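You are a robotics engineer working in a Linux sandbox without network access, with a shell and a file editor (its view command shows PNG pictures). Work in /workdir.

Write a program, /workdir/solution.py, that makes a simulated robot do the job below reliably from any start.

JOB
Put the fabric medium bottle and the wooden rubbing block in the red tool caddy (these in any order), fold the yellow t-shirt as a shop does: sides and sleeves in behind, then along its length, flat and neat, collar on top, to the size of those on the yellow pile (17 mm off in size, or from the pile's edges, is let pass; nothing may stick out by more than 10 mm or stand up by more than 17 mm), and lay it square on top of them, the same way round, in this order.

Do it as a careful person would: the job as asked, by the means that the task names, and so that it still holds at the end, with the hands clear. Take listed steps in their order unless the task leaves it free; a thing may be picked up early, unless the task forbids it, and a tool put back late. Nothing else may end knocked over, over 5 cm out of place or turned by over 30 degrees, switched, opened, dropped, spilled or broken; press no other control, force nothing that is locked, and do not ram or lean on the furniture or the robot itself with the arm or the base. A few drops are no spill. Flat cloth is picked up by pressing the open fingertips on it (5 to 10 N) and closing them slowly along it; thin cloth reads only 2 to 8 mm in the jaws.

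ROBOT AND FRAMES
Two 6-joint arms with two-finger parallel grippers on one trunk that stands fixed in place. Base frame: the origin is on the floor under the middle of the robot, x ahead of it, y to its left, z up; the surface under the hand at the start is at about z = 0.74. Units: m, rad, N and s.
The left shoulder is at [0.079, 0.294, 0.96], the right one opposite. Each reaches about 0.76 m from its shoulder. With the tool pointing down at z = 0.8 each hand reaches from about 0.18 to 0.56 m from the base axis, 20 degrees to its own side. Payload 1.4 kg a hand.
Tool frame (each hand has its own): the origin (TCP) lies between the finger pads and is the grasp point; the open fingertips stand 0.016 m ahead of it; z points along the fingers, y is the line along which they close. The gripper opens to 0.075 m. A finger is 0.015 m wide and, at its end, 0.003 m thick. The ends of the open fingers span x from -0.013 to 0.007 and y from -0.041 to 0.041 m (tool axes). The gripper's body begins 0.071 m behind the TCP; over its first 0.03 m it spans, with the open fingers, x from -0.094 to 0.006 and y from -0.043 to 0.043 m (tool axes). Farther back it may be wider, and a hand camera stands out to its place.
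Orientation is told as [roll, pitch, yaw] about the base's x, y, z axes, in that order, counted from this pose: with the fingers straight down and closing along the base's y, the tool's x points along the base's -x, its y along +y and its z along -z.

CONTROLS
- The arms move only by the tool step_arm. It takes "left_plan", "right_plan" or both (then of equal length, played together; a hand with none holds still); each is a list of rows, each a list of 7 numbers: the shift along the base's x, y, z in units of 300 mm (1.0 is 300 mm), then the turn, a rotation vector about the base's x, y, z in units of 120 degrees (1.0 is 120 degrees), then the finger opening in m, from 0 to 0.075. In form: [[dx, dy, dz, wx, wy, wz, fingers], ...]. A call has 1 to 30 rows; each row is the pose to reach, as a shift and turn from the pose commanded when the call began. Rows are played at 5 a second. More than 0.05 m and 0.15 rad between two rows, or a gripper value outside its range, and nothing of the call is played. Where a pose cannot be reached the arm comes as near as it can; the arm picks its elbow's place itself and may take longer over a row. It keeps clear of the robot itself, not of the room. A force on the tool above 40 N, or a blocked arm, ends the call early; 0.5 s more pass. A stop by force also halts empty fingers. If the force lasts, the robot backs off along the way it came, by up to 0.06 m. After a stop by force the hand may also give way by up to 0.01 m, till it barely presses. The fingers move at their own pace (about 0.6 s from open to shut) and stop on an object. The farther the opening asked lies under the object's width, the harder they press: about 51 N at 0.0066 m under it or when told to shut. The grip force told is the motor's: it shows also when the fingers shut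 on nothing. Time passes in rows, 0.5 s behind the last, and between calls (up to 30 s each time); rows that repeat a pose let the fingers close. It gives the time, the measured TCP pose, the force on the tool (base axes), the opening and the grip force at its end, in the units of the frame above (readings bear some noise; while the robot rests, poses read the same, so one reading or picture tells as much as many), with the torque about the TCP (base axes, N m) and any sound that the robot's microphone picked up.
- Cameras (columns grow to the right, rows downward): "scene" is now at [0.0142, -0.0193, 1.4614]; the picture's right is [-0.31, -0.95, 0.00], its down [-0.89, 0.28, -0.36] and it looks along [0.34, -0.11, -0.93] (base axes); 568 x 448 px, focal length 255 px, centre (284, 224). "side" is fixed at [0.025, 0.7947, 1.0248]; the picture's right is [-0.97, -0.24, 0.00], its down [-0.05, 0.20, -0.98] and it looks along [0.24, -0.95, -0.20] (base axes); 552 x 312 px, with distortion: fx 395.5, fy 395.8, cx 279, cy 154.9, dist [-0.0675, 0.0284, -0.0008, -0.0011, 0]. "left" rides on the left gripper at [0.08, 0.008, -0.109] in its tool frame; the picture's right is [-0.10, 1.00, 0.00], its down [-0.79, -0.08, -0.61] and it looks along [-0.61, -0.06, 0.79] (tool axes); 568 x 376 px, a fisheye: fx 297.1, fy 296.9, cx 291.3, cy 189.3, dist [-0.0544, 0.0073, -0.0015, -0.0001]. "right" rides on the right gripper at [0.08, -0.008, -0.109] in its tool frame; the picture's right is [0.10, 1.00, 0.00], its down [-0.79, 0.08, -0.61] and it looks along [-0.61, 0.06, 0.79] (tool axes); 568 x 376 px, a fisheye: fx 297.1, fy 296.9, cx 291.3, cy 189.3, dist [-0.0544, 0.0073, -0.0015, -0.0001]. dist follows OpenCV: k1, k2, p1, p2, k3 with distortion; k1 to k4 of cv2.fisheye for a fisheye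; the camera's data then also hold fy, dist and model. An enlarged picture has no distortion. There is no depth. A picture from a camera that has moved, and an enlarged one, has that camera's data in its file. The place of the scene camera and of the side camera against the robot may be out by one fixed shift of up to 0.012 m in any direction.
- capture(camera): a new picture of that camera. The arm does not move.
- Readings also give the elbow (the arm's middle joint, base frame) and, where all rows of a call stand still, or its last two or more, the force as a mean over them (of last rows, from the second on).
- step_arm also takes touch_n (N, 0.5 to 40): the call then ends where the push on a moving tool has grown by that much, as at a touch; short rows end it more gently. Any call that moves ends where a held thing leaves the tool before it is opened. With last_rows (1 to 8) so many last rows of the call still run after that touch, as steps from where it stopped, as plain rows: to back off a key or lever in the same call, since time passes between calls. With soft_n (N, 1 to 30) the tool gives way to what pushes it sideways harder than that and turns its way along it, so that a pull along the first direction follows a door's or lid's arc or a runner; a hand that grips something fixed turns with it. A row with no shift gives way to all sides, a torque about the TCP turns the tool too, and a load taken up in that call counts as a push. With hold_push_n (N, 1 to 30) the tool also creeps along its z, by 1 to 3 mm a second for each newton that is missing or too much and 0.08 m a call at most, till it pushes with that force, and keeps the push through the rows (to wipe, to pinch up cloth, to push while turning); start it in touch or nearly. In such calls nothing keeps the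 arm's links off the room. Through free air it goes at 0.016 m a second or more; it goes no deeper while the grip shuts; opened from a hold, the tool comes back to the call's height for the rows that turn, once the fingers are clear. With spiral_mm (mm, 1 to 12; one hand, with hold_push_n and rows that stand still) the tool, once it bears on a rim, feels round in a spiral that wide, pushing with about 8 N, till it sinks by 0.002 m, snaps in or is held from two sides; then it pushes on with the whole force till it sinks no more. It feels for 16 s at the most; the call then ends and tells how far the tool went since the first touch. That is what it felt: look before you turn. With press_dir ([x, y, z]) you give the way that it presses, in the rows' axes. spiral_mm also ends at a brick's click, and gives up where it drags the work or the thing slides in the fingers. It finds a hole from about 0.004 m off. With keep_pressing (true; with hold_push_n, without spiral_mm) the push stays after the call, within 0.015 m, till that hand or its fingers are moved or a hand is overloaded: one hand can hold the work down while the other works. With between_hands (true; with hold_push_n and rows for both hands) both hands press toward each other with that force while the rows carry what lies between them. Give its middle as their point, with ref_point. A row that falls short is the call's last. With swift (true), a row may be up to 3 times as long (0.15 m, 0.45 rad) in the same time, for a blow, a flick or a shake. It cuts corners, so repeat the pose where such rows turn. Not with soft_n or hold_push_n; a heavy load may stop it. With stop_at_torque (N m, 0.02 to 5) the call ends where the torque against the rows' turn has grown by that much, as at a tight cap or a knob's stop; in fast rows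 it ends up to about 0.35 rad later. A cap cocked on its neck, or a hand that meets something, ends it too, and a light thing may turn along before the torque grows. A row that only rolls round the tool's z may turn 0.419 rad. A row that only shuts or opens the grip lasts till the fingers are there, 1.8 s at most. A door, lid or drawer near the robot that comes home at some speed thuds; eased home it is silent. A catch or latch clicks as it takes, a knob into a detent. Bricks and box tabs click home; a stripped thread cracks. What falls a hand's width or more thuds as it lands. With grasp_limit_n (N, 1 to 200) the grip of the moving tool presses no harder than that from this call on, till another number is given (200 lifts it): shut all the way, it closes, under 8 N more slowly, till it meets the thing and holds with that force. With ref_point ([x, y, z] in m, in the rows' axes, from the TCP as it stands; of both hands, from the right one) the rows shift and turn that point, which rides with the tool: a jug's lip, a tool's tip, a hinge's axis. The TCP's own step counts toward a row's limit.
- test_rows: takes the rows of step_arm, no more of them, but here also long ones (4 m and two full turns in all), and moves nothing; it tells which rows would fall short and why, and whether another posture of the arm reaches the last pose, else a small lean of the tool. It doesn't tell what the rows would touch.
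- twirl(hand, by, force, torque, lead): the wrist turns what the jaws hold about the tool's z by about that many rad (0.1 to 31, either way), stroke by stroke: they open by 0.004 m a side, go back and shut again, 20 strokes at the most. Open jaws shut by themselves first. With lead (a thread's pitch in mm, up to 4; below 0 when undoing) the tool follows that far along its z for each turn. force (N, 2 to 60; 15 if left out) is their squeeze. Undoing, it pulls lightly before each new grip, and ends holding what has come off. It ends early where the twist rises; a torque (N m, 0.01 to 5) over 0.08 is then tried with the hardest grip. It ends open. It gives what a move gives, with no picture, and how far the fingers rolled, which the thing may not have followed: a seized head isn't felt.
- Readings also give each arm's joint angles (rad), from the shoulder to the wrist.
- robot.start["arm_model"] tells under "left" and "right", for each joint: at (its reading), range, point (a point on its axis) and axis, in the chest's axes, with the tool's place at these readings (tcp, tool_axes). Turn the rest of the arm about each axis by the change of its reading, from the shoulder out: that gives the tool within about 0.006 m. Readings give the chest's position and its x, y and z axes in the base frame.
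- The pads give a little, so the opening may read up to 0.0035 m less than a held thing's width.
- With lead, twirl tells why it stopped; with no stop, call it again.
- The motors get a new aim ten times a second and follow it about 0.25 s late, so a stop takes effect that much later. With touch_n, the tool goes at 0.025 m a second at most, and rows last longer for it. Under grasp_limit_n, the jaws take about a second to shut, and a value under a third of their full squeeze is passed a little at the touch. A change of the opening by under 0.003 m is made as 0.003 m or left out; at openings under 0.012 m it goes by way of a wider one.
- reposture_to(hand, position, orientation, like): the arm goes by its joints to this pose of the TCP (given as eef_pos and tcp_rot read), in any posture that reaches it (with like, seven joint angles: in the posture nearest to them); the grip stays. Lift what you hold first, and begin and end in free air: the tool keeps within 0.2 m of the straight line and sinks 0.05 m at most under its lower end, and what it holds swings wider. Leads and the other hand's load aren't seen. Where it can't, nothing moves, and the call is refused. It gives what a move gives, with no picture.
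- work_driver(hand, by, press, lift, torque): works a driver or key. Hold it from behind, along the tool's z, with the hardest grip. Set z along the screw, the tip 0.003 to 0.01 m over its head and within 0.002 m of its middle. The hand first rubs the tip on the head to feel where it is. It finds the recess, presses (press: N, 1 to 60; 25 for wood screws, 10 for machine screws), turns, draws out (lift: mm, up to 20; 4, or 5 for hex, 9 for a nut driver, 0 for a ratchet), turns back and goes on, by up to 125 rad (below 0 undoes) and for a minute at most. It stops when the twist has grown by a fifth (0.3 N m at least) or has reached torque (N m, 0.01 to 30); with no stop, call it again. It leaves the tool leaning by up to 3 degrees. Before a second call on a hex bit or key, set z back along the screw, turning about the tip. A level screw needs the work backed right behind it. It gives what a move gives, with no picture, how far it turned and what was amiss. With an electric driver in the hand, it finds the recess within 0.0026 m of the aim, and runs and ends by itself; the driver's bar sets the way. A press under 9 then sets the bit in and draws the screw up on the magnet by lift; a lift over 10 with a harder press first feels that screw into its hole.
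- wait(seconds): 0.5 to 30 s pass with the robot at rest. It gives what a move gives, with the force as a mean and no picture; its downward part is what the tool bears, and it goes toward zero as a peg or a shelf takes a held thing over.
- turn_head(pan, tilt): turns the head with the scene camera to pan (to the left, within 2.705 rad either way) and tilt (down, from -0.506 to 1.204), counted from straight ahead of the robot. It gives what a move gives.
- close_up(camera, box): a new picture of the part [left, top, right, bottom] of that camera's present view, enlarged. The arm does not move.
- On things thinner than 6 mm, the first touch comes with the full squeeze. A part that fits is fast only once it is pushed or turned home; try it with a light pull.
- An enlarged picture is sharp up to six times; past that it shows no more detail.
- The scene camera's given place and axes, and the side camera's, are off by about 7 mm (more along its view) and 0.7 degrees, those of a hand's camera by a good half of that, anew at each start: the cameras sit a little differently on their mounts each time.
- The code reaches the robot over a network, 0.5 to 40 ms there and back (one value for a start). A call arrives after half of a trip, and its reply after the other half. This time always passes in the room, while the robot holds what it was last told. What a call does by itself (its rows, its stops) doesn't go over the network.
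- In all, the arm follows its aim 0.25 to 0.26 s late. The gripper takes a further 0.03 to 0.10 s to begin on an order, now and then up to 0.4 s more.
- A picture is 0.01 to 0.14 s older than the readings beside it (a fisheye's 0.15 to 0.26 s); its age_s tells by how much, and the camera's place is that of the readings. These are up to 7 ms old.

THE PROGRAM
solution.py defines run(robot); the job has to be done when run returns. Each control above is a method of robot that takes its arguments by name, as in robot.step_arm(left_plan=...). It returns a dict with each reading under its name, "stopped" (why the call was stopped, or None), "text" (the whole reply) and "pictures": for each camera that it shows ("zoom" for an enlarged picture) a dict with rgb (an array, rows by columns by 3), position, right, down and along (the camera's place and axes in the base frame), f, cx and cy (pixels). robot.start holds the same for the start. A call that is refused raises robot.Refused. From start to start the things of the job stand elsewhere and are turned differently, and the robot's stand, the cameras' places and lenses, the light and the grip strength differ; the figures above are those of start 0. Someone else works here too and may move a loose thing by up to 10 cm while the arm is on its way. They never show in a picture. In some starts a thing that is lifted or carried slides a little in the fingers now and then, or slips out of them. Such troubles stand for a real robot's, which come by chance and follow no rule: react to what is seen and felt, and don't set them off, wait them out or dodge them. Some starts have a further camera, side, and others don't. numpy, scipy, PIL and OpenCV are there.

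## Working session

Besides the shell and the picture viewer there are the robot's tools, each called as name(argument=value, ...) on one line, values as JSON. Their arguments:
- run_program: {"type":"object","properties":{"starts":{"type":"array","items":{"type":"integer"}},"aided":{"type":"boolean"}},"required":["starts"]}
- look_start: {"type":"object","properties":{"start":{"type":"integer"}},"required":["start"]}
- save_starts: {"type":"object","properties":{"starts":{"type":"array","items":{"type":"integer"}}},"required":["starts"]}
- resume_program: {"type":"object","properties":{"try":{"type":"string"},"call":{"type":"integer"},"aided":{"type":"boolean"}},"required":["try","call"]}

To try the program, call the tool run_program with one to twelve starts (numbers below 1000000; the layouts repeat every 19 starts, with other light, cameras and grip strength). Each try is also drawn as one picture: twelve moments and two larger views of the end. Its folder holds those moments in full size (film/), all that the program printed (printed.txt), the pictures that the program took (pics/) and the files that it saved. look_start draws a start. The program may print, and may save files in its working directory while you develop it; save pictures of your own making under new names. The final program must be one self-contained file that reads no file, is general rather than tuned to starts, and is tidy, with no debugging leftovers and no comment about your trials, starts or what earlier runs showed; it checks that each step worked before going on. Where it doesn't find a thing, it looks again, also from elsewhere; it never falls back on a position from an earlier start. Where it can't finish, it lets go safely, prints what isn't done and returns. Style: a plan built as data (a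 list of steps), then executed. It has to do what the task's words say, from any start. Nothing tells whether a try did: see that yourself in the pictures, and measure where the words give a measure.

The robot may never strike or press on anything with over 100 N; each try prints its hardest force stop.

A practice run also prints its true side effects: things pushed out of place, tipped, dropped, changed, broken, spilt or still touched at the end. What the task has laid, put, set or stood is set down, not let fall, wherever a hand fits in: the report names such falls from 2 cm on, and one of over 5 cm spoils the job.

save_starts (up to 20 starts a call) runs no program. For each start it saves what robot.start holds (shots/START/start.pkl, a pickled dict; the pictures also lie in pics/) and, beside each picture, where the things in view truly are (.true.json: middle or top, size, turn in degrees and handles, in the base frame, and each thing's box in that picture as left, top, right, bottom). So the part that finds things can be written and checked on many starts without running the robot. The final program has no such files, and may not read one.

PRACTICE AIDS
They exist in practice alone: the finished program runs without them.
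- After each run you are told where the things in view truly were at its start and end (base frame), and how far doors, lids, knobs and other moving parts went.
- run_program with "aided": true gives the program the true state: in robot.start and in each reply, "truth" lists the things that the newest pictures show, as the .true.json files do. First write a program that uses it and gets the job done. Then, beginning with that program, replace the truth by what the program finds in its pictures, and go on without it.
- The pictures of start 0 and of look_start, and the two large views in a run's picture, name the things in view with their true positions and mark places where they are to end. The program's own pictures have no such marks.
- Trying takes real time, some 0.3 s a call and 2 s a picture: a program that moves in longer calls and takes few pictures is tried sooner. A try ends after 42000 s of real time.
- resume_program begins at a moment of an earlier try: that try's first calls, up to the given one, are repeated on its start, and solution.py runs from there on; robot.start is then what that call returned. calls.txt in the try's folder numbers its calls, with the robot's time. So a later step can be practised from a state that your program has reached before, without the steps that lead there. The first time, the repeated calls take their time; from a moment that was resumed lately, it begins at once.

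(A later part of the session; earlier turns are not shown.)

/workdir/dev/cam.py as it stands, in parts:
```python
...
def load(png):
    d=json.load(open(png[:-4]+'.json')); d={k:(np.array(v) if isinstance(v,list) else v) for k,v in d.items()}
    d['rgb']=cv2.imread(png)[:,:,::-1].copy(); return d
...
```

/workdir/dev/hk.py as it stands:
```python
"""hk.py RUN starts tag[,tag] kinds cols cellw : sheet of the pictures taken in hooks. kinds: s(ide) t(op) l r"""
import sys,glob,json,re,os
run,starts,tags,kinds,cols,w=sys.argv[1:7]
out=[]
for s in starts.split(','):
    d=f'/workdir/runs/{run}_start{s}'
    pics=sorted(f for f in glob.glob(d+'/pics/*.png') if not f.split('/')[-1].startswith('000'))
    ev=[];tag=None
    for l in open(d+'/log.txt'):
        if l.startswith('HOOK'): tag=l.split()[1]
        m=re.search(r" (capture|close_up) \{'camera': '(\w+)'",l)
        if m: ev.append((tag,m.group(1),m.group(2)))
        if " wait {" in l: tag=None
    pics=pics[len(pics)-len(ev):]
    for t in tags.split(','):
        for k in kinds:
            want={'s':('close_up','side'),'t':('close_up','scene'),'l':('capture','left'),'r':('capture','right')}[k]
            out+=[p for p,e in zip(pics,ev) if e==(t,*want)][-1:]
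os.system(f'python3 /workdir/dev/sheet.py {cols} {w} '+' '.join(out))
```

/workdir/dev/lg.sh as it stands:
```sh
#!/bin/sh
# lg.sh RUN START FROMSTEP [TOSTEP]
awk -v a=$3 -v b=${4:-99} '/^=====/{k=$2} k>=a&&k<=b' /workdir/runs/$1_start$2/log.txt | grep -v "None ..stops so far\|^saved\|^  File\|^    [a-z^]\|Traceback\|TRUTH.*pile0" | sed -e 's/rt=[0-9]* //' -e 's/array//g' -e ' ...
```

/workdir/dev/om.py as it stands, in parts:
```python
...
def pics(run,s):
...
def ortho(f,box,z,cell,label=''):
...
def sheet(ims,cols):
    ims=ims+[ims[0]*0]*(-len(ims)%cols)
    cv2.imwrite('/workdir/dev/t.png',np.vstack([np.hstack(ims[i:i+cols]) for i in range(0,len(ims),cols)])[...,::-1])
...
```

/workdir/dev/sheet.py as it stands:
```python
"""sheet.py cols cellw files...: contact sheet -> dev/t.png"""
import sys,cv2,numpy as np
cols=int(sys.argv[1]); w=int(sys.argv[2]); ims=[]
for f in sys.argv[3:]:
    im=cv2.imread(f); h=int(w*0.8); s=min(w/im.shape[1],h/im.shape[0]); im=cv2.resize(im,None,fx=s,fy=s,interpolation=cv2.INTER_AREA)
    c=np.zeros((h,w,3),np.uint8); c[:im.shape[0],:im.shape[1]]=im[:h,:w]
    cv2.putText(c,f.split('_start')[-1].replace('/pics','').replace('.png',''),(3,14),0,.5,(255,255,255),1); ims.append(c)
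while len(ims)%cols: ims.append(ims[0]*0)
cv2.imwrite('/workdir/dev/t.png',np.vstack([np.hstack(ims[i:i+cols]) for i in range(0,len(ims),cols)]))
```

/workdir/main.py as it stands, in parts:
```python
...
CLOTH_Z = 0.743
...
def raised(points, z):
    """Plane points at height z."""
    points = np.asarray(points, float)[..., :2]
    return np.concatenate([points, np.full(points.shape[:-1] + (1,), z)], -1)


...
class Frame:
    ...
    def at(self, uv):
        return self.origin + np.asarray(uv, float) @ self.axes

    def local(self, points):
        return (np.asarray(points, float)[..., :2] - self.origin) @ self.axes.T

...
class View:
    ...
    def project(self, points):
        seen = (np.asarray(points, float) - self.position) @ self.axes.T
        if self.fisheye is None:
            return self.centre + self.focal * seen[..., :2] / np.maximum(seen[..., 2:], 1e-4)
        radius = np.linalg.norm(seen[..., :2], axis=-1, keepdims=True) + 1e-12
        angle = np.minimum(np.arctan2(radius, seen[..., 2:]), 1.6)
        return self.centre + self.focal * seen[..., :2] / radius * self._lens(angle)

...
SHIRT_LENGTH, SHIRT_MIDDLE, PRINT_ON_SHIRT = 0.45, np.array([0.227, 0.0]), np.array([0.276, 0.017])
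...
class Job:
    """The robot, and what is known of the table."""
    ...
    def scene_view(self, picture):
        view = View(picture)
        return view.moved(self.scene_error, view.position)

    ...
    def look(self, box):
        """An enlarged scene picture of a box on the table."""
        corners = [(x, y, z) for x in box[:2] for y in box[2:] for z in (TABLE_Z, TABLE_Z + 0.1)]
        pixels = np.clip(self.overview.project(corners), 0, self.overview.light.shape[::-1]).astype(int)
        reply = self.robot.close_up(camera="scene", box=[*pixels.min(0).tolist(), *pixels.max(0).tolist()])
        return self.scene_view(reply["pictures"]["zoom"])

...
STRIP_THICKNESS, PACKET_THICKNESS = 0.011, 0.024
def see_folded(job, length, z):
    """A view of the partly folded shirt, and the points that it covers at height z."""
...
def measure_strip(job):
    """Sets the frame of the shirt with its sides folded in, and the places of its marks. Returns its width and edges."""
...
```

```bash
cd /workdir; for s in 10 2 4 18 9 12; do echo "#### $s"; grep -h "^width\|^held\|measure_packet\|^LAY\|^PILE\|TEST" runs/034_start$s/log.txt | sed -e 's/array//g' -e 's/np.float64//g' -e 's/  */ /g' -e 's/\([0-9]\.[0-9][0-9][0-9][0-9]\)[0-9]*/\1/g' | cut -c1-260; done; python3 dev/om.py 034 10,2,4,18,9,12 6 "(.19,.74,-.26,.02)" .75 .0011 6
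```

```text
#### 10
width 0.1636 Frame(origin=([ 0.6815, -0.1589]), angle=(-4.0947)) [[-0. -0.0025]
held {'left': ([-0.2182, 0.0487]), 'right': ([-0.2197, -0.0528])}
 > measure_packet (Frame(origin=([ 0.4761, -0.1678]), angle=-9.7651), (0.2296))
 > measure_packet (Frame(origin=([ 0.7221, -0.1062]), angle=-5.5090), (0.2287))
held {'left': ([-0.194 , 0.0526]), 'right': ([-0.1958, -0.0532])}
LAY Frame(origin=([ 0.3042, -0.0869]), angle=(1.2112)) [ 0.0392 -0.0126] -6.6172 [-0.1636 -0.0007]
LAY Frame(origin=([ 0.3042, -0.0869]), angle=(1.2112)) [ 0.0085 -0.0032] -1.0834 [-0.1682 -0.0006]
LAY Frame(origin=([ 0.3042, -0.0869]), angle=(1.2112)) [-0.0005 0.0015] 0.4234 [-0.1672 -0.0006]
#236 t=None rt=3749 move<let_go TEST left hand would fall short: row 4, 5 (row 4: the arm would meet the robot's body; short by 0.01 m and 0.052 rad; another posture of the arm reaches the last pose)
#237 t=None rt=3754 move<let_go TEST left hand would fall short: row 4, 5 (row 4: the arm would meet the robot's body; short by 0.013 m and 0.087 rad; another posture of the arm reaches the last pose)
#238 t=None rt=3762 move<let_go TEST left hand would fall short: row 4, 5, 6 (row 4: the arm would meet the robot's body; short by 0.013 m and 0.122 rad; another posture of the arm reaches the last pose)
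#### 2
width 0.1738 Frame(origin=([ 0.6802, -0.1737]), angle=(-6.7112)) [[-0.0001 0.0021]
held {'left': ([-0.2188, 0.0498]), 'right': ([-0.2159, -0.0498])}
 > measure_packet (Frame(origin=([ 0.4659, -0.1618]), angle=-10.0388), (0.2205))
 > measure_packet (Frame(origin=([ 0.7096, -0.1618]), angle=-4.7235), (0.2214))
held {'left': ([-0.1955, 0.0521]), 'right': ([-0.1908, -0.0533])}
LAY Frame(origin=([ 0.3391, -0.1303]), angle=(-2.2821)) [ 0.0255 -0.0178] -5.2397 [-0.1932 -0.0006]
LAY Frame(origin=([ 0.3391, -0.1303]), angle=(-2.2821)) [ 0.0108 -0.0091] -2.5031 [-0.2011 -0.0007]
LAY Frame(origin=([ 0.3391, -0.1303]), angle=(-2.2821)) [ 0. -0.0015] -0.5162 [-0.1998 -0.0007]
#236 t=None rt=3364 move<let_go TEST left hand would fall short: row 3, 4, 5, 6 (row 3: the arm would meet the robot's body; short by 0.006 m and 0.0 rad; another posture of the arm reaches the last pose)
#237 t=None rt=3369 move<let_go TEST left hand would fall short: row 3, 4, 5, 6 (row 3: the arm would meet the robot's body; short by 0.006 m and 0.0 rad; another posture of the arm reaches the last pose)
#238 t=None rt=3375 move<let_go TEST left hand would fall short: row 3, 4, 5, 6 (row 3: the arm would meet the robot's body; short by 0.009 m and 0.035 rad; another posture of the arm reaches the last pose)
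#### 4
#98 t=None rt=1289 move<carry_cloth TEST right hand would fall short: row 8 (row 8: the arm would meet the other arm; short by 0.02 m and 0.0 rad; no clear posture reaches the last pose from here)
width 0.1617 Frame(origin=([ 0.7578, -0.153 ]), angle=(-4.0441)) [[-0.0002 -0.0108]
held {'left': ([-0.2186, 0.0467]), 'right': ([-0.2214, -0.0525])}
 > measure_packet (Frame(origin=([ 0.5579, -0.1666]), angle=-11.0017), (0.2336))
 > measure_packet (Frame(origin=([ 0.7406, -0.1081]), angle=-5.0775), (0.233))
held {'left': ([-0.2013, 0.052 ]), 'right': ([-0.2013, -0.0534])}
LAY Frame(origin=([ 0.3571, -0.0731]), angle=(-3.2237)) [ 0.0314 -0.0154] -4.6011 [-0.2053 -0.0005]
LAY Frame(origin=([ 0.3571, -0.0731]), angle=(-3.2237)) [ 0.0213 -0.0083] -1.7509 [-0.2276 0.0006]
LAY Frame(origin=([ 0.3571, -0.0731]), angle=(-3.2237)) [-0.0013 0.0024] 0.8996 [-0.2273 0.0006]
#213 t=None rt=3163 move<let_go TEST left hand would fall short: row 4, 5 (row 4: the arm would meet the robot's body; short by 0.012 m and 0.105 rad; another posture of the arm reaches the last pose)
#214 t=None rt=3168 move<let_go TEST left hand would fall short: row 4, 5 (row 4: the arm would meet the robot's body; short by 0.012 m and 0.105 rad; another posture of the arm reaches the last pose)
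#215 t=None rt=3173 move<let_go TEST left hand would fall short: row 4, 5 (row 4: the arm would meet the robot's body; short by 0.012 m and 0.105 rad; another posture of the arm reaches the last pose)
#### 18
width 0.1652 Frame(origin=([ 0.6773, -0.1591]), angle=(-3.5451)) [[-0.0003 -0.0129]
held {'left': ([-0.2154, 0.0467]), 'right': ([-0.2165, -0.0519])}
 > measure_packet (Frame(origin=([ 0.4561, -0.1615]), angle=-8.8019), (0.219))
 > measure_packet (Frame(origin=([ 0.7108, -0.1006]), angle=-4.2359), (0.2191))
held {'left': ([-0.1898, 0.0529]), 'right': ([-0.1892, -0.0519])}
LAY Frame(origin=([ 0.3531, -0.0727]), angle=(-2.4315)) [0.0288 0.0055] 0.8821 [-0.1974 0.001 ]
LAY Frame(origin=([ 0.3531, -0.0727]), angle=(-2.4315)) [0.0147 0.0026] 0.9574 [-0.2077 0.0018]
LAY Frame(origin=([ 0.3531, -0.0727]), angle=(-2.4315)) [0.0007 0.0025] 0.6970 [-0.2084 0.0018]
PILE Frame(origin=([ 0.3624, -0.4677]), angle=(-16.2897)) Frame(origin=([ 0.4047, -0.4872]), angle=(-1.8705))
PILE Frame(origin=([ 0.363, -0.472]), angle=(-15.7787)) Frame(origin=([ 0.4047, -0.4872]), angle=(-1.8705))
PILE Frame(origin=([ 0.3626, -0.4732]), angle=(-15.0255)) Frame(origin=([ 0.4047, -0.4872]), angle=(-1.8705))
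PILE Frame(origin=([ 0.3624, -0.4741]), angle=(-14.7411)) Frame(origin=([ 0.4047, -0.4872]), angle=(-1.8705))
PILE Frame(origin=([ 0.3624, -0.474 ]), angle=(-14.6966)) Frame(origin=([ 0.4047, -0.4872]), angle=(-1.8705))
#### 9
#102 t=None rt=1218 move<carry_cloth TEST right hand would fall short: row 9, 10 (row 9: the arm would meet the other arm; short by 0.019 m and 0.0 rad; no clear posture reaches the last pose from here)
width 0.1650 Frame(origin=([ 0.7497, -0.1569]), angle=(-4.9746)) [[-0. -0.0055]
held {'left': ([-0.2195, 0.0508]), 'right': ([-0.2189, -0.0506])}
 > measure_packet (Frame(origin=([ 0.5382, -0.1633]), angle=-12.2405), (0.2358))
 > measure_packet (Frame(origin=([ 0.7457, -0.1044]), angle=-3.5807), (0.2408))
held {'left': ([-0.2101, 0.0509]), 'right': ([-0.211 , -0.0568])}
LAY Frame(origin=([ 0.3637, -0.0767]), angle=(-3.2836)) [ 0.0122 -0.0027] -0.6654 [-0.2009 -0.0031]
LAY Frame(origin=([ 0.3637, -0.0767]), angle=(-3.2836)) [ 0.0095 -0.0005] 0.0470 [-0.2084 -0.003 ]
LAY Frame(origin=([ 0.3637, -0.0767]), angle=(-3.2836)) [0.002 0.0001] -0.0915 [-0.2109 -0.0029]
PILE Frame(origin=([ 0.4782, -0.5869]), angle=(-4.9479)) Frame(origin=([ 0.4972, -0.5873]), angle=(0.9068))
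#### 12
width 0.1634 Frame(origin=([ 0.6846, -0.1556]), angle=(-2.5050)) [[-0.0005 -0.0117]
held {'left': ([-0.213 , 0.0521]), 'right': ([-0.2176, -0.0525])}
 > measure_packet (Frame(origin=([ 0.4674, -0.1446]), angle=-2.4923), (0.2277))
 > measure_packet (Frame(origin=([ 0.7279, -0.1117]), angle=-4.9873), (0.2302))
held {'left': ([-0.1995, 0.0512]), 'right': ([-0.1996, -0.0541])}
LAY Frame(origin=([ 0.3564, -0.0841]), angle=(-4.2519)) [ 0.0265 -0.0018] 0.2400 [-0.1993 -0.0015]
LAY Frame(origin=([ 0.3564, -0.0841]), angle=(-4.2519)) [ 0.012 -0.0072] -2.0094 [-0.206 -0.0011]
LAY Frame(origin=([ 0.3564, -0.0841]), angle=(-4.2519)) [0.0007 0.0026] 0.7246 [-0.2077 -0.001 ]
PILE Frame(origin=([ 0.3175, -0.5599]), angle=(-4.9412)) Frame(origin=([ 0.3383, -0.6104]), angle=(4.6340))
PILE Frame(origin=([ 0.3175, -0.5599]), angle=(-4.8148)) Frame(origin=([ 0.3383, -0.6104]), angle=(4.6340))
PILE Frame(origin=([ 0.3175, -0.5599]), angle=(-4.8118)) Frame(origin=([ 0.3383, -0.6104]), angle=(4.6340))
PILE Frame(origin=([ 0.3175, -0.56 ]), angle=(-4.8456)) Frame(origin=([ 0.3383, -0.6104]), angle=(4.6340))
PILE Frame(origin=([ 0.3175, -0.56 ]), angle=(-4.8343)) Frame(origin=([ 0.3383, -0.6104]), angle=(4.6340))
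```

View /workdir/dev/t.png

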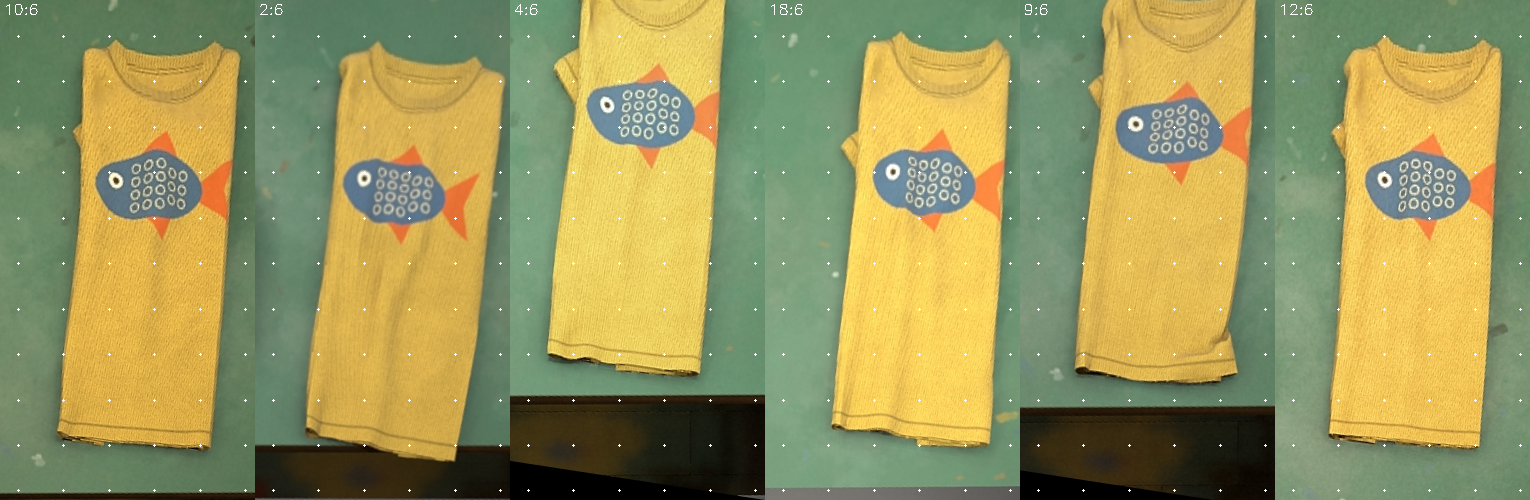

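```bash
cd /workdir; python3 dev/hk.py 034 10,2,4,18,9,12 folded,laid,done s 3 520; cp dev/t.png dev/t1.png; python3 - <<'EOF'
import sys; sys.path[:0]=['/workdir/dev','/workdir']
from om import *
ims=[]
for s in '10,2,4,18,9,12'.split(','):
    P=pics('034',s)
    f=[p for p,e in P if e[3:]==('close_up','scene') and e[0]=='7']
    ims.append(ortho(f[0],(.2,.6,-.29,-.02),.755,.0011,s))
for s in '10,2,4,18,9,12'.split(','):
    P=pics('034',s)
    f=[p for p,e in P if e[3:]==('close_up','scene') and e[0]=='7']
    ims.append(ortho(f[-1],(.4,.8,-.25,.02),.755,.0011,s))
for s in '10,2,4,18,9,12'.split(','):
    P=pics('034',s)
    f=[p for p,e in P if e[3:]==('close_up','scene') and e[0]=='9']
    ims.append(ortho(f[-1],(.16,.56,-.23,.04),.79,.0011,s))
h=min(i.shape[0] for i in ims); w=min(i.shape[1] for i in ims)
sheet([i[:h,:w] for i in ims],6)
EOF
```

```text
(no output)
```

View /workdir/dev/t.png

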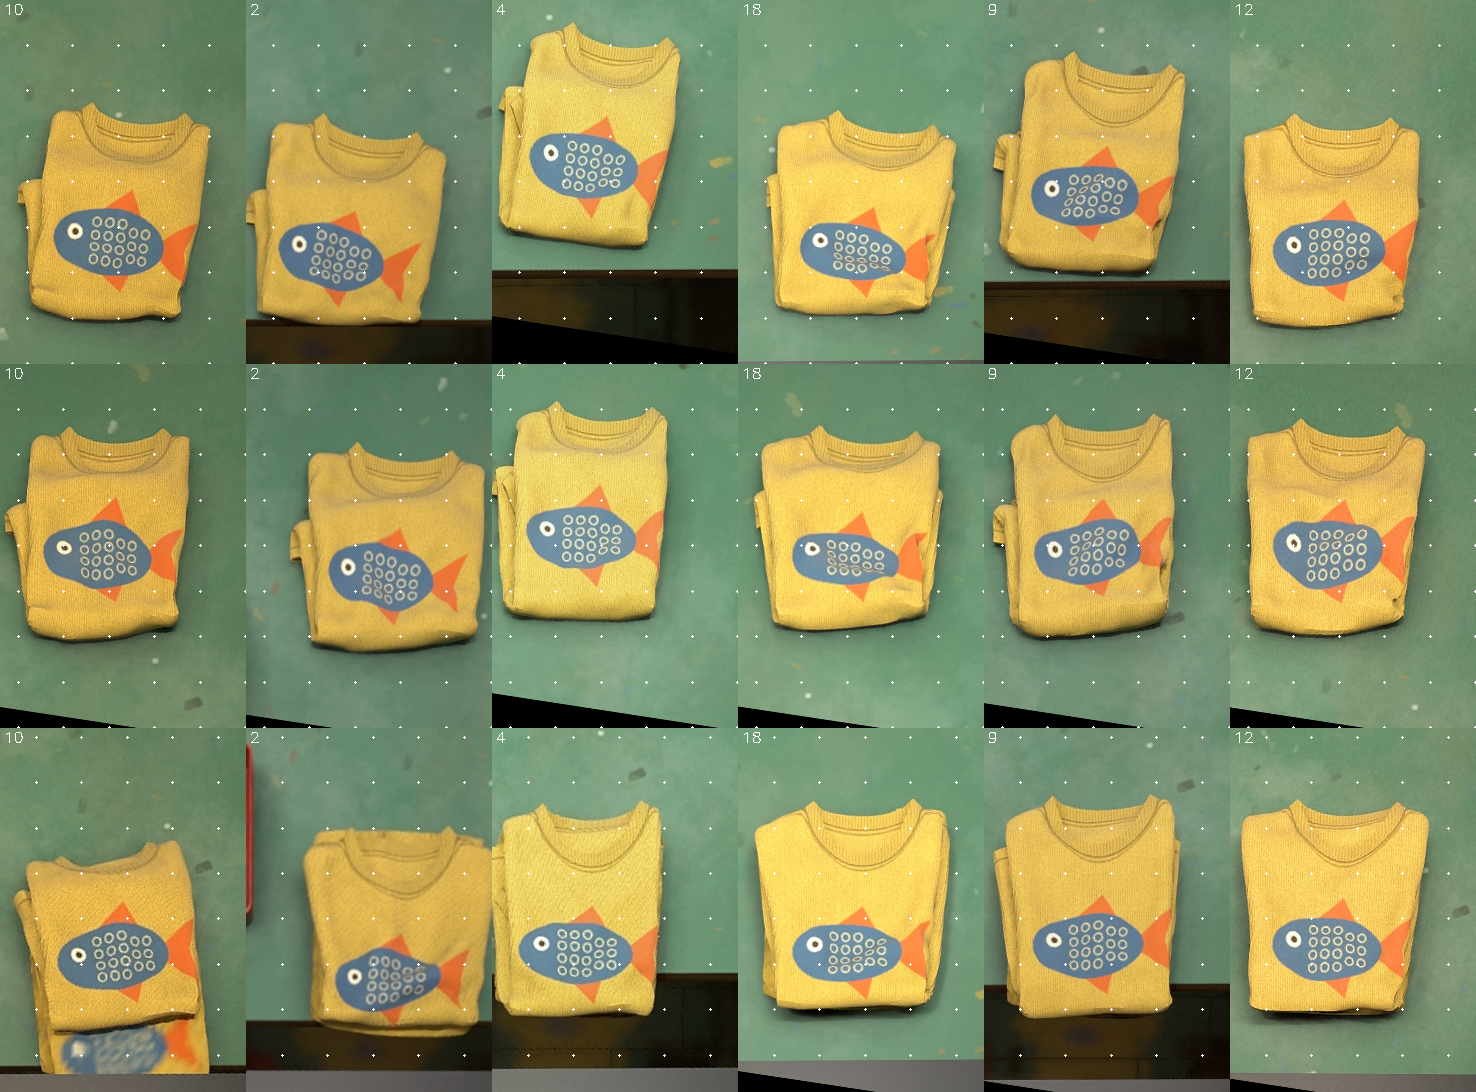

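View /workdir/dev/t1.png

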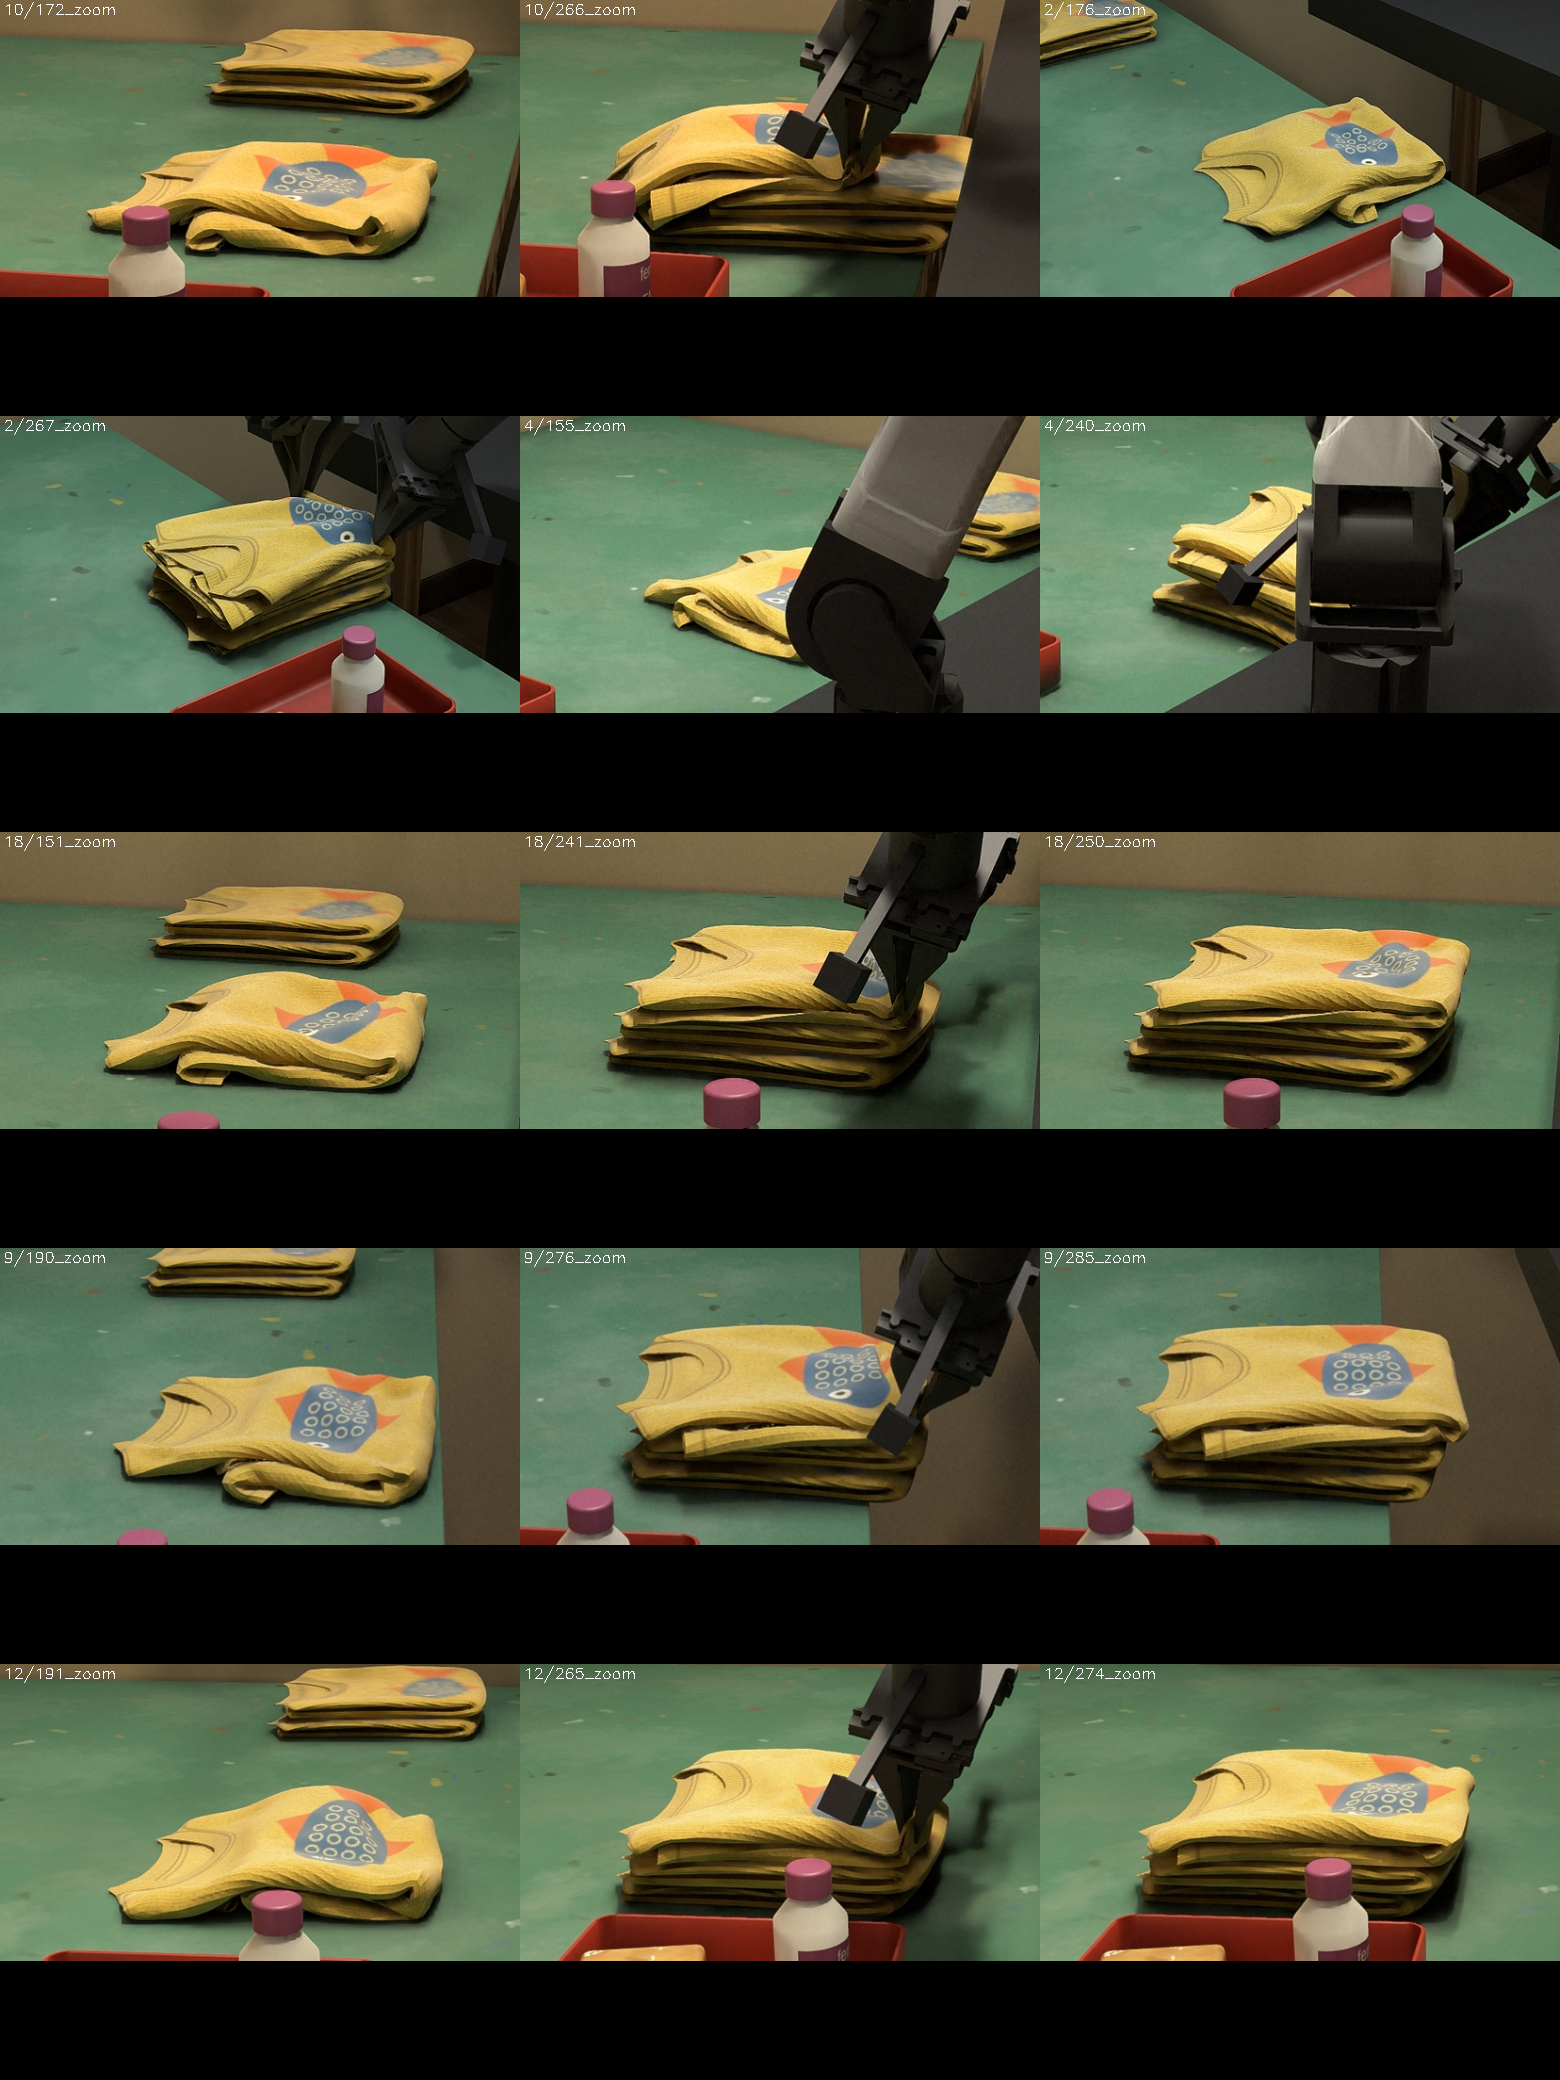

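```bash
cd /workdir; for s in 10 4 12; do echo "### $s"; W=150 dev/lg.sh 034 $s 6 6 | grep -v "sight\|approach\|park\|TRUTH\|close_up\|HOOK\|wait" | tail -22; done
```

```text
### 10
misses {'left': ([ 0.0022, -0.0007, 0. ]), 'right': ([-0.0006, -0.0012, 0. ])}
#129 t=143.7 pinch<pinch_across n=1 L p=[ 0.4693 -0.0913 0.7703] e=[ 1 -3 -3] lean=[-98 39 4] F=[0.4, -0.3, -2.4] w=0.045 g=0.1
#129 t=143.7 pinch<pinch_across n=1 R p=[ 0.4588 -0.1991 0.7745] e=[3 0 2] lean=[78 37 -4] F=[-0.1, -0.7, -2.6] w=0.045 g=0.0
#132 t=145.8 press_on<pinch n=2 L p=[ 0.4593 -0.0851 0.7531] e=[-8 3 -2] lean=[-98 38 2] F=[8.5, -5.1, -1.0] w=0.045 g=0.0
#132 t=145.8 press_on<pinch n=2 R p=[ 0.4509 -0.1984 0.762 ] e=[-4 -1 6] lean=[78 36 -2] F=[-0.9, -0.3, 2.8] w=0.045 g=0.2
#133 t=147.0 touch_down<press_on n=3 L p=[ 0.4637 -0.0881 0.7508] e=[-3 0 6] lean=[-98 38 3] F=[-3.8, 2.9, 4.5] w=0.045 g=0.2
#133 t=147.0 touch_down<press_on n=3 R p=[ 0.4542 -0.198 0.7542] e=[-1 -1 6] lean=[78 36 -2] F=[-1.9, -0.8, 3.2] w=0.045 g=0.0
#134 t=148.2 touch_down<press_on n=3 L p=[ 0.4646 -0.0892 0.7492] e=[-2 -1 6] lean=[-98 38 3] F=[-3.4, 2.3, 8.0] w=0.045 g=0.1
#134 t=148.2 touch_down<press_on n=3 R p=[ 0.4546 -0.1977 0.7491] e=[-1 0 6] lean=[78 36 -3] F=[-2.8, -0.4, 9.4] w=0.045 g=0.0
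#135 t=149.3 touch_down<press_on n=3 L p=[ 0.4647 -0.0901 0.7492] e=[-2 -2 6] lean=[-98 39 3] F=[-5.9, 5.8, 8.9] w=0.045 g=0.1
#135 t=149.3 touch_down<press_on n=3 R p=[ 0.4546 -0.1976 0.7489] e=[-1 0 6] lean=[78 36 -3] F=[-2.0, -1.0, 7.1] w=0.0447 g=0.1
 > register (([-1.1, -0.8, 1.1, 0.1, 0.1, 0. ]), 276)
 > register (([ 0.1, -0.4, -0.1, -0. , 0.1, -0. ]), 220)
misses {'left': ([-0.0004, -0.0026, 0. ]), 'right': ([-0.0014, -0.0001, 0. ])}
held {'left': ([-0.2182, 0.0487]), 'right': ([-0.2197, -0.0528])}
#138 t=155.1 grip<pinch n=1 L p=[ 0.4673 -0.0947 0.75 ] e=[ 1 -6 6] lean=[-98 40 4] F=[-1.1, 2.8, 8.9] w=0.006 g=27.6
#138 t=155.1 grip<pinch n=1 R p=[ 0.4585 -0.1959 0.7485] e=[3 2 6] lean=[78 37 -4] F=[1.5, -0.7, 8.3] w=0.0048 g=56.8
#140 t=162.2 move<carry_cloth n=30 L p=[ 0.2733 -0.08 0.7597] e=[-1 -1 1] lean=[-99 38 0] F=[0.5, 0.3, 5.1] w=0.0048 g=56.6
#140 t=162.2 move<carry_cloth n=30 R p=[ 0.2644 -0.1836 0.7618] e=[-2 1 3] lean=[79 36 1] F=[0.3, -1.1, 4.3] w=0.0048 g=56.9
#142 t=163.4 move<let_go n=3 L p=[ 0.2588 -0.0817 0.7868] e=[ 1 -4 -2] lean=[-99 39 1] F=[3.7, -4.0, -2.3] w=0.0237 g=0.0
#142 t=163.4 move<let_go n=3 R p=[ 0.2553 -0.1803 0.7908] e=[5 3 2] lean=[79 37 -1] F=[0.4, -0.4, -4.0] w=0.0237 g=0.0
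errors {'left': ([ 4.7, -13. , -1. , 1.4, -0.2, 0.2, 4.2, -0. , 0.8]), 'right': ([12. , -2.5, -1.1, -0. , 0.3, -0.6, 4. , 1.7, 0.5])}
### 4
 > register (([-0.2, -0. , -0.6, 0.3, 0.2, 0.2]), 564)
 > register (([ 1. , 1. , 1.3, -0. , 0.8, -0.2]), 396)
#117 t=135.6 press_on<pinch n=2 L p=[ 0.5325 -0.0828 0.7552] e=[-4 1 1] lean=[-80 42 1] F=[2.0, -0.3, 2.0] w=0.0454 g=0.0
#117 t=135.6 press_on<pinch n=2 R p=[ 0.5285 -0.1956 0.7594] e=[-4 0 2] lean=[78 36 1] F=[0.9, -0.1, 2.6] w=0.0446 g=0.0
#118 t=136.7 touch_down<press_on n=3 L p=[ 0.537 -0.0856 0.7517] e=[ 0 -2 6] lean=[-80 43 2] F=[-3.2, 2.1, 6.5] w=0.0454 g=0.1
#118 t=136.7 touch_down<press_on n=3 R p=[ 0.5309 -0.1942 0.752 ] e=[-2 1 6] lean=[78 36 1] F=[-3.9, 0.2, 4.5] w=0.0446 g=0.0
#119 t=137.8 touch_down<press_on n=3 L p=[ 0.5379 -0.0866 0.7514] e=[ 1 -3 6] lean=[-80 43 2] F=[-0.2, 1.5, 6.4] w=0.0454 g=0.0
#119 t=137.8 touch_down<press_on n=3 R p=[ 0.5308 -0.1916 0.7501] e=[-2 4 6] lean=[78 37 2] F=[-7.6, -0.7, 10.4] w=0.0446 g=0.1
#120 t=139.0 touch_down<press_on n=3 R p=[ 0.5308 -0.1915 0.7489] e=[-2 4 6] lean=[78 37 2] F=[-1.5, -1.0, 8.7] w=0.0446 g=0.4
 > register (([ 0.2, 0.3, -0.2, 0.1, -0. , 0. ]), 162)
 > register (([-1., 0., 0., -0., -0., 0.]), 104)
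misses {'left': ([-0.002, -0.004, 0. ]), 'right': ([-0.0017, 0.0007, 0. ])}
held {'left': ([-0.2186, 0.0467]), 'right': ([-0.2214, -0.0525])}
#123 t=141.3 grip<pinch n=1 L p=[ 0.543 -0.091 0.7492] e=[ 6 -8 6] lean=[-80 44 3] F=[3.3, -0.7, 8.6] w=0.0047 g=53.2
#123 t=141.3 grip<pinch n=1 R p=[ 0.5332 -0.1898 0.7487] e=[1 5 6] lean=[78 38 1] F=[-1.1, -0.6, 8.3] w=0.0036 g=52.8
#125 t=146.7 move<carry_cloth n=18 L p=[ 0.6409 -0.0974 0.8908] e=[ 4 -2 -9] lean=[-88 53 35] F=[3.0, -1.2, -3.9] w=0.0046 g=52.7
#125 t=146.7 move<carry_cloth n=18 R p=[ 0.6315 -0.1973 0.8969] e=[ 2 1 -3] lean=[ 74 41 -12] F=[-1.9, 0.2, -3.1] w=0.0034 g=52.6
#126 t=150.9 move<carry_cloth n=18 L p=[ 0.3512 -0.0783 0.7557] e=[ 1 -3 -3] lean=[-99 39 0] F=[5.0, -1.9, 1.4] w=0.0044 g=53.6
#126 t=150.9 move<carry_cloth n=18 R p=[ 0.3388 -0.1771 0.7597] e=[-4 1 1] lean=[79 36 1] F=[0.3, -2.0, 3.4] w=0.0032 g=53.5
#128 t=152.0 move<let_go n=3 L p=[ 0.3371 -0.0778 0.7831] e=[ 3 -4 -6] lean=[-99 39 0] F=[5.4, -5.0, -2.1] w=0.0243 g=0.0
#128 t=152.0 move<let_go n=3 R p=[ 0.3326 -0.1756 0.7893] e=[6 2 0] lean=[79 37 -1] F=[3.0, -0.8, -1.4] w=0.0243 g=0.0
errors {'left': ([ 8.4, -4.4, -1.5, 0.2, 0. , 0.3, 2.3, -1.2, -1.1]), 'right': ([-9.3, -7.6, -1.5, 0. , -0.2, -0.7, -2.1, -1.1, 1.7])}
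### 12
 > register (([ 0.6, -0.1, -0.3, -0.1, -0. , -0. ]), 126)
misses {'left': ([-0.0087, 0.0013, 0. ]), 'right': ([ 0.0001, -0.0008, 0. ])}
#148 t=151.5 pinch<pinch_across n=1 L p=[ 0.4572 -0.0895 0.7692] e=[-2 -5 -4] lean=[-98 39 1] F=[-0.5, -0.2, -2.9] w=0.0456 g=0.0
#148 t=151.5 pinch<pinch_across n=1 R p=[ 0.466 -0.2027 0.773 ] e=[4 1 0] lean=[78 36 -1] F=[0.7, 1.1, -3.0] w=0.0452 g=0.0
#151 t=153.6 press_on<pinch n=2 L p=[ 0.4685 -0.0863 0.7609] e=[-5 1 0] lean=[-98 38 0] F=[-1.0, 0.1, 3.1] w=0.0456 g=0.1
#151 t=153.6 press_on<pinch n=2 R p=[ 0.4566 -0.2014 0.7606] e=[-6 1 2] lean=[78 36 1] F=[-0.3, -0.5, 2.9] w=0.0452 g=0.1
#152 t=154.7 touch_down<press_on n=3 L p=[ 0.4698 -0.0878 0.7536] e=[-4 -1 6] lean=[-98 38 0] F=[-0.6, -0.6, 3.2] w=0.0456 g=0.1
#152 t=154.7 touch_down<press_on n=3 R p=[ 0.4602 -0.201 0.754 ] e=[-2 2 6] lean=[78 36 0] F=[-0.5, -0.3, 2.2] w=0.0452 g=0.1
#153 t=155.9 touch_down<press_on n=3 L p=[ 0.4709 -0.0895 0.7494] e=[-3 -3 6] lean=[-98 39 0] F=[-1.2, 1.3, 7.4] w=0.0454 g=0.1
#153 t=155.9 touch_down<press_on n=3 R p=[ 0.4606 -0.2009 0.7487] e=[-2 2 6] lean=[78 36 0] F=[-2.0, -1.1, 7.8] w=0.0451 g=0.1
#154 t=157.0 touch_down<press_on n=3 L p=[ 0.471 -0.0904 0.7492] e=[-3 -4 6] lean=[-98 39 0] F=[-0.3, 1.8, 7.6] w=0.0454 g=0.1
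#154 t=157.0 touch_down<press_on n=3 R p=[ 0.4606 -0.2009 0.7489] e=[-2 2 6] lean=[78 36 0] F=[-2.4, -2.3, 8.1] w=0.0451 g=0.1
held {'left': ([-0.213 , 0.0521]), 'right': ([-0.2176, -0.0525])}
#155 t=162.5 grip<pinch n=1 L p=[ 0.474 -0.0942 0.7488] e=[ 0 -7 6] lean=[-98 40 1] F=[-3.2, 3.5, 7.4] w=0.0082 g=12.2
#155 t=162.5 grip<pinch n=1 R p=[ 0.4649 -0.1986 0.7489] e=[3 4 6] lean=[78 37 -1] F=[-2.5, -0.6, 8.3] w=0.0041 g=58.0
#157 t=166.9 move<carry_cloth n=16 L p=[ 0.5372 -0.0976 0.8914] e=[ 0 -3 -5] lean=[-94 47 14] F=[7.2, -4.3, -0.6] w=0.0075 g=8.6
#157 t=166.9 move<carry_cloth n=16 R p=[ 0.5305 -0.2054 0.8933] e=[-2 -2 -3] lean=[78 35 1] F=[11.1, -0.4, 0.9] w=0.0037 g=58.2
#158 t=170.5 move<carry_cloth n=15 L p=[ 0.2725 -0.0849 0.76 ] e=[-3 -1 1] lean=[-99 39 0] F=[1.2, 1.2, 5.0] w=0.0075 g=8.4
#158 t=170.5 move<carry_cloth n=15 R p=[ 0.2659 -0.1909 0.7611] e=[-5 1 2] lean=[79 36 1] F=[-0.6, -2.2, 3.4] w=0.0037 g=58.6
#160 t=171.8 move<let_go n=3 L p=[ 0.256 -0.0853 0.7824] e=[-3 -3 -7] lean=[-98 38 0] F=[1.6, -2.3, -3.7] w=0.0245 g=0.0
#160 t=171.8 move<let_go n=3 R p=[ 0.2556 -0.1893 0.7915] e=[1 2 3] lean=[78 37 -1] F=[0.4, -1.5, -4.2] w=0.0238 g=0.1
errors {'left': ([ 6.7, -0.7, -5.8, 1.6, -0.4, 0.4, 1.6, 0.4, 2.5]), 'right': ([-4.2, 0.9, 0.4, -0.4, -0. , -0. , 0.2, 0.2, 1.1])}
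```

```bash
cd /workdir; cat > dev/an64.py <<'EOF'
import sys,pickle; sys.path[:0]=['/workdir/dev','/workdir']
from om import *
import main as M
np.set_printoptions(precision=4,suppress=True,linewidth=190)
ims=[]
run=sys.argv[1]
for s in sys.argv[2].split(','):
    d=pickle.load(open(f'/workdir/runs/{run}_start{s}/state5.pkl','rb'))
    job=M.Job.__new__(M.Job); job.__dict__.update(d)
    P=pics(run,s)
    f=[p for p,e in P if e[0]=='6' and e[3:]==('close_up','scene')][0]
    job.look=lambda box: job.scene_view(load(f))
    w,_=M.measure_strip(job); fr=job.shirt
    view, points = see_folded(job, SHIRT_LENGTH, CLOTH_Z + 0.4 * STRIP_THICKNESS)
    u,v=fr.local(points).T
    f=[p for p,e in P if e[0]=='7' and e[3:]==('close_up','scene')][0]
    cell=.0006; box=(-.47,-.17,-.125,.125)
    g=np.stack(np.meshgrid(np.arange(box[1],box[0],-cell),np.arange(box[3],box[2],-cell),indexing='ij'),-1)
    px=(job.look(None).project(raised(fr.at(g),.751))-.5).astype(np.float32)
    im=cv2.remap(np.ascontiguousarray(load(f)['rgb']),px[...,0],px[...,1],cv2.INTER_LINEAR)
    for uu in np.arange(-.44,-.2,.004):
        vv=v[abs(u-uu)<.001]
        if len(vv):
            for x in (vv.min(),vv.max()): cv2.circle(im,(int((box[3]-x)/cell),int((box[1]-uu)/cell)),1,(255,255,255),-1)
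    cv2.putText(im,s,(3,14),0,.5,(255,255,255),1)
    ims.append(im)
sheet(ims,3)
EOF
python3 dev/an64.py 034 10,2,4,18,9,12
```

```text
(no output)
```

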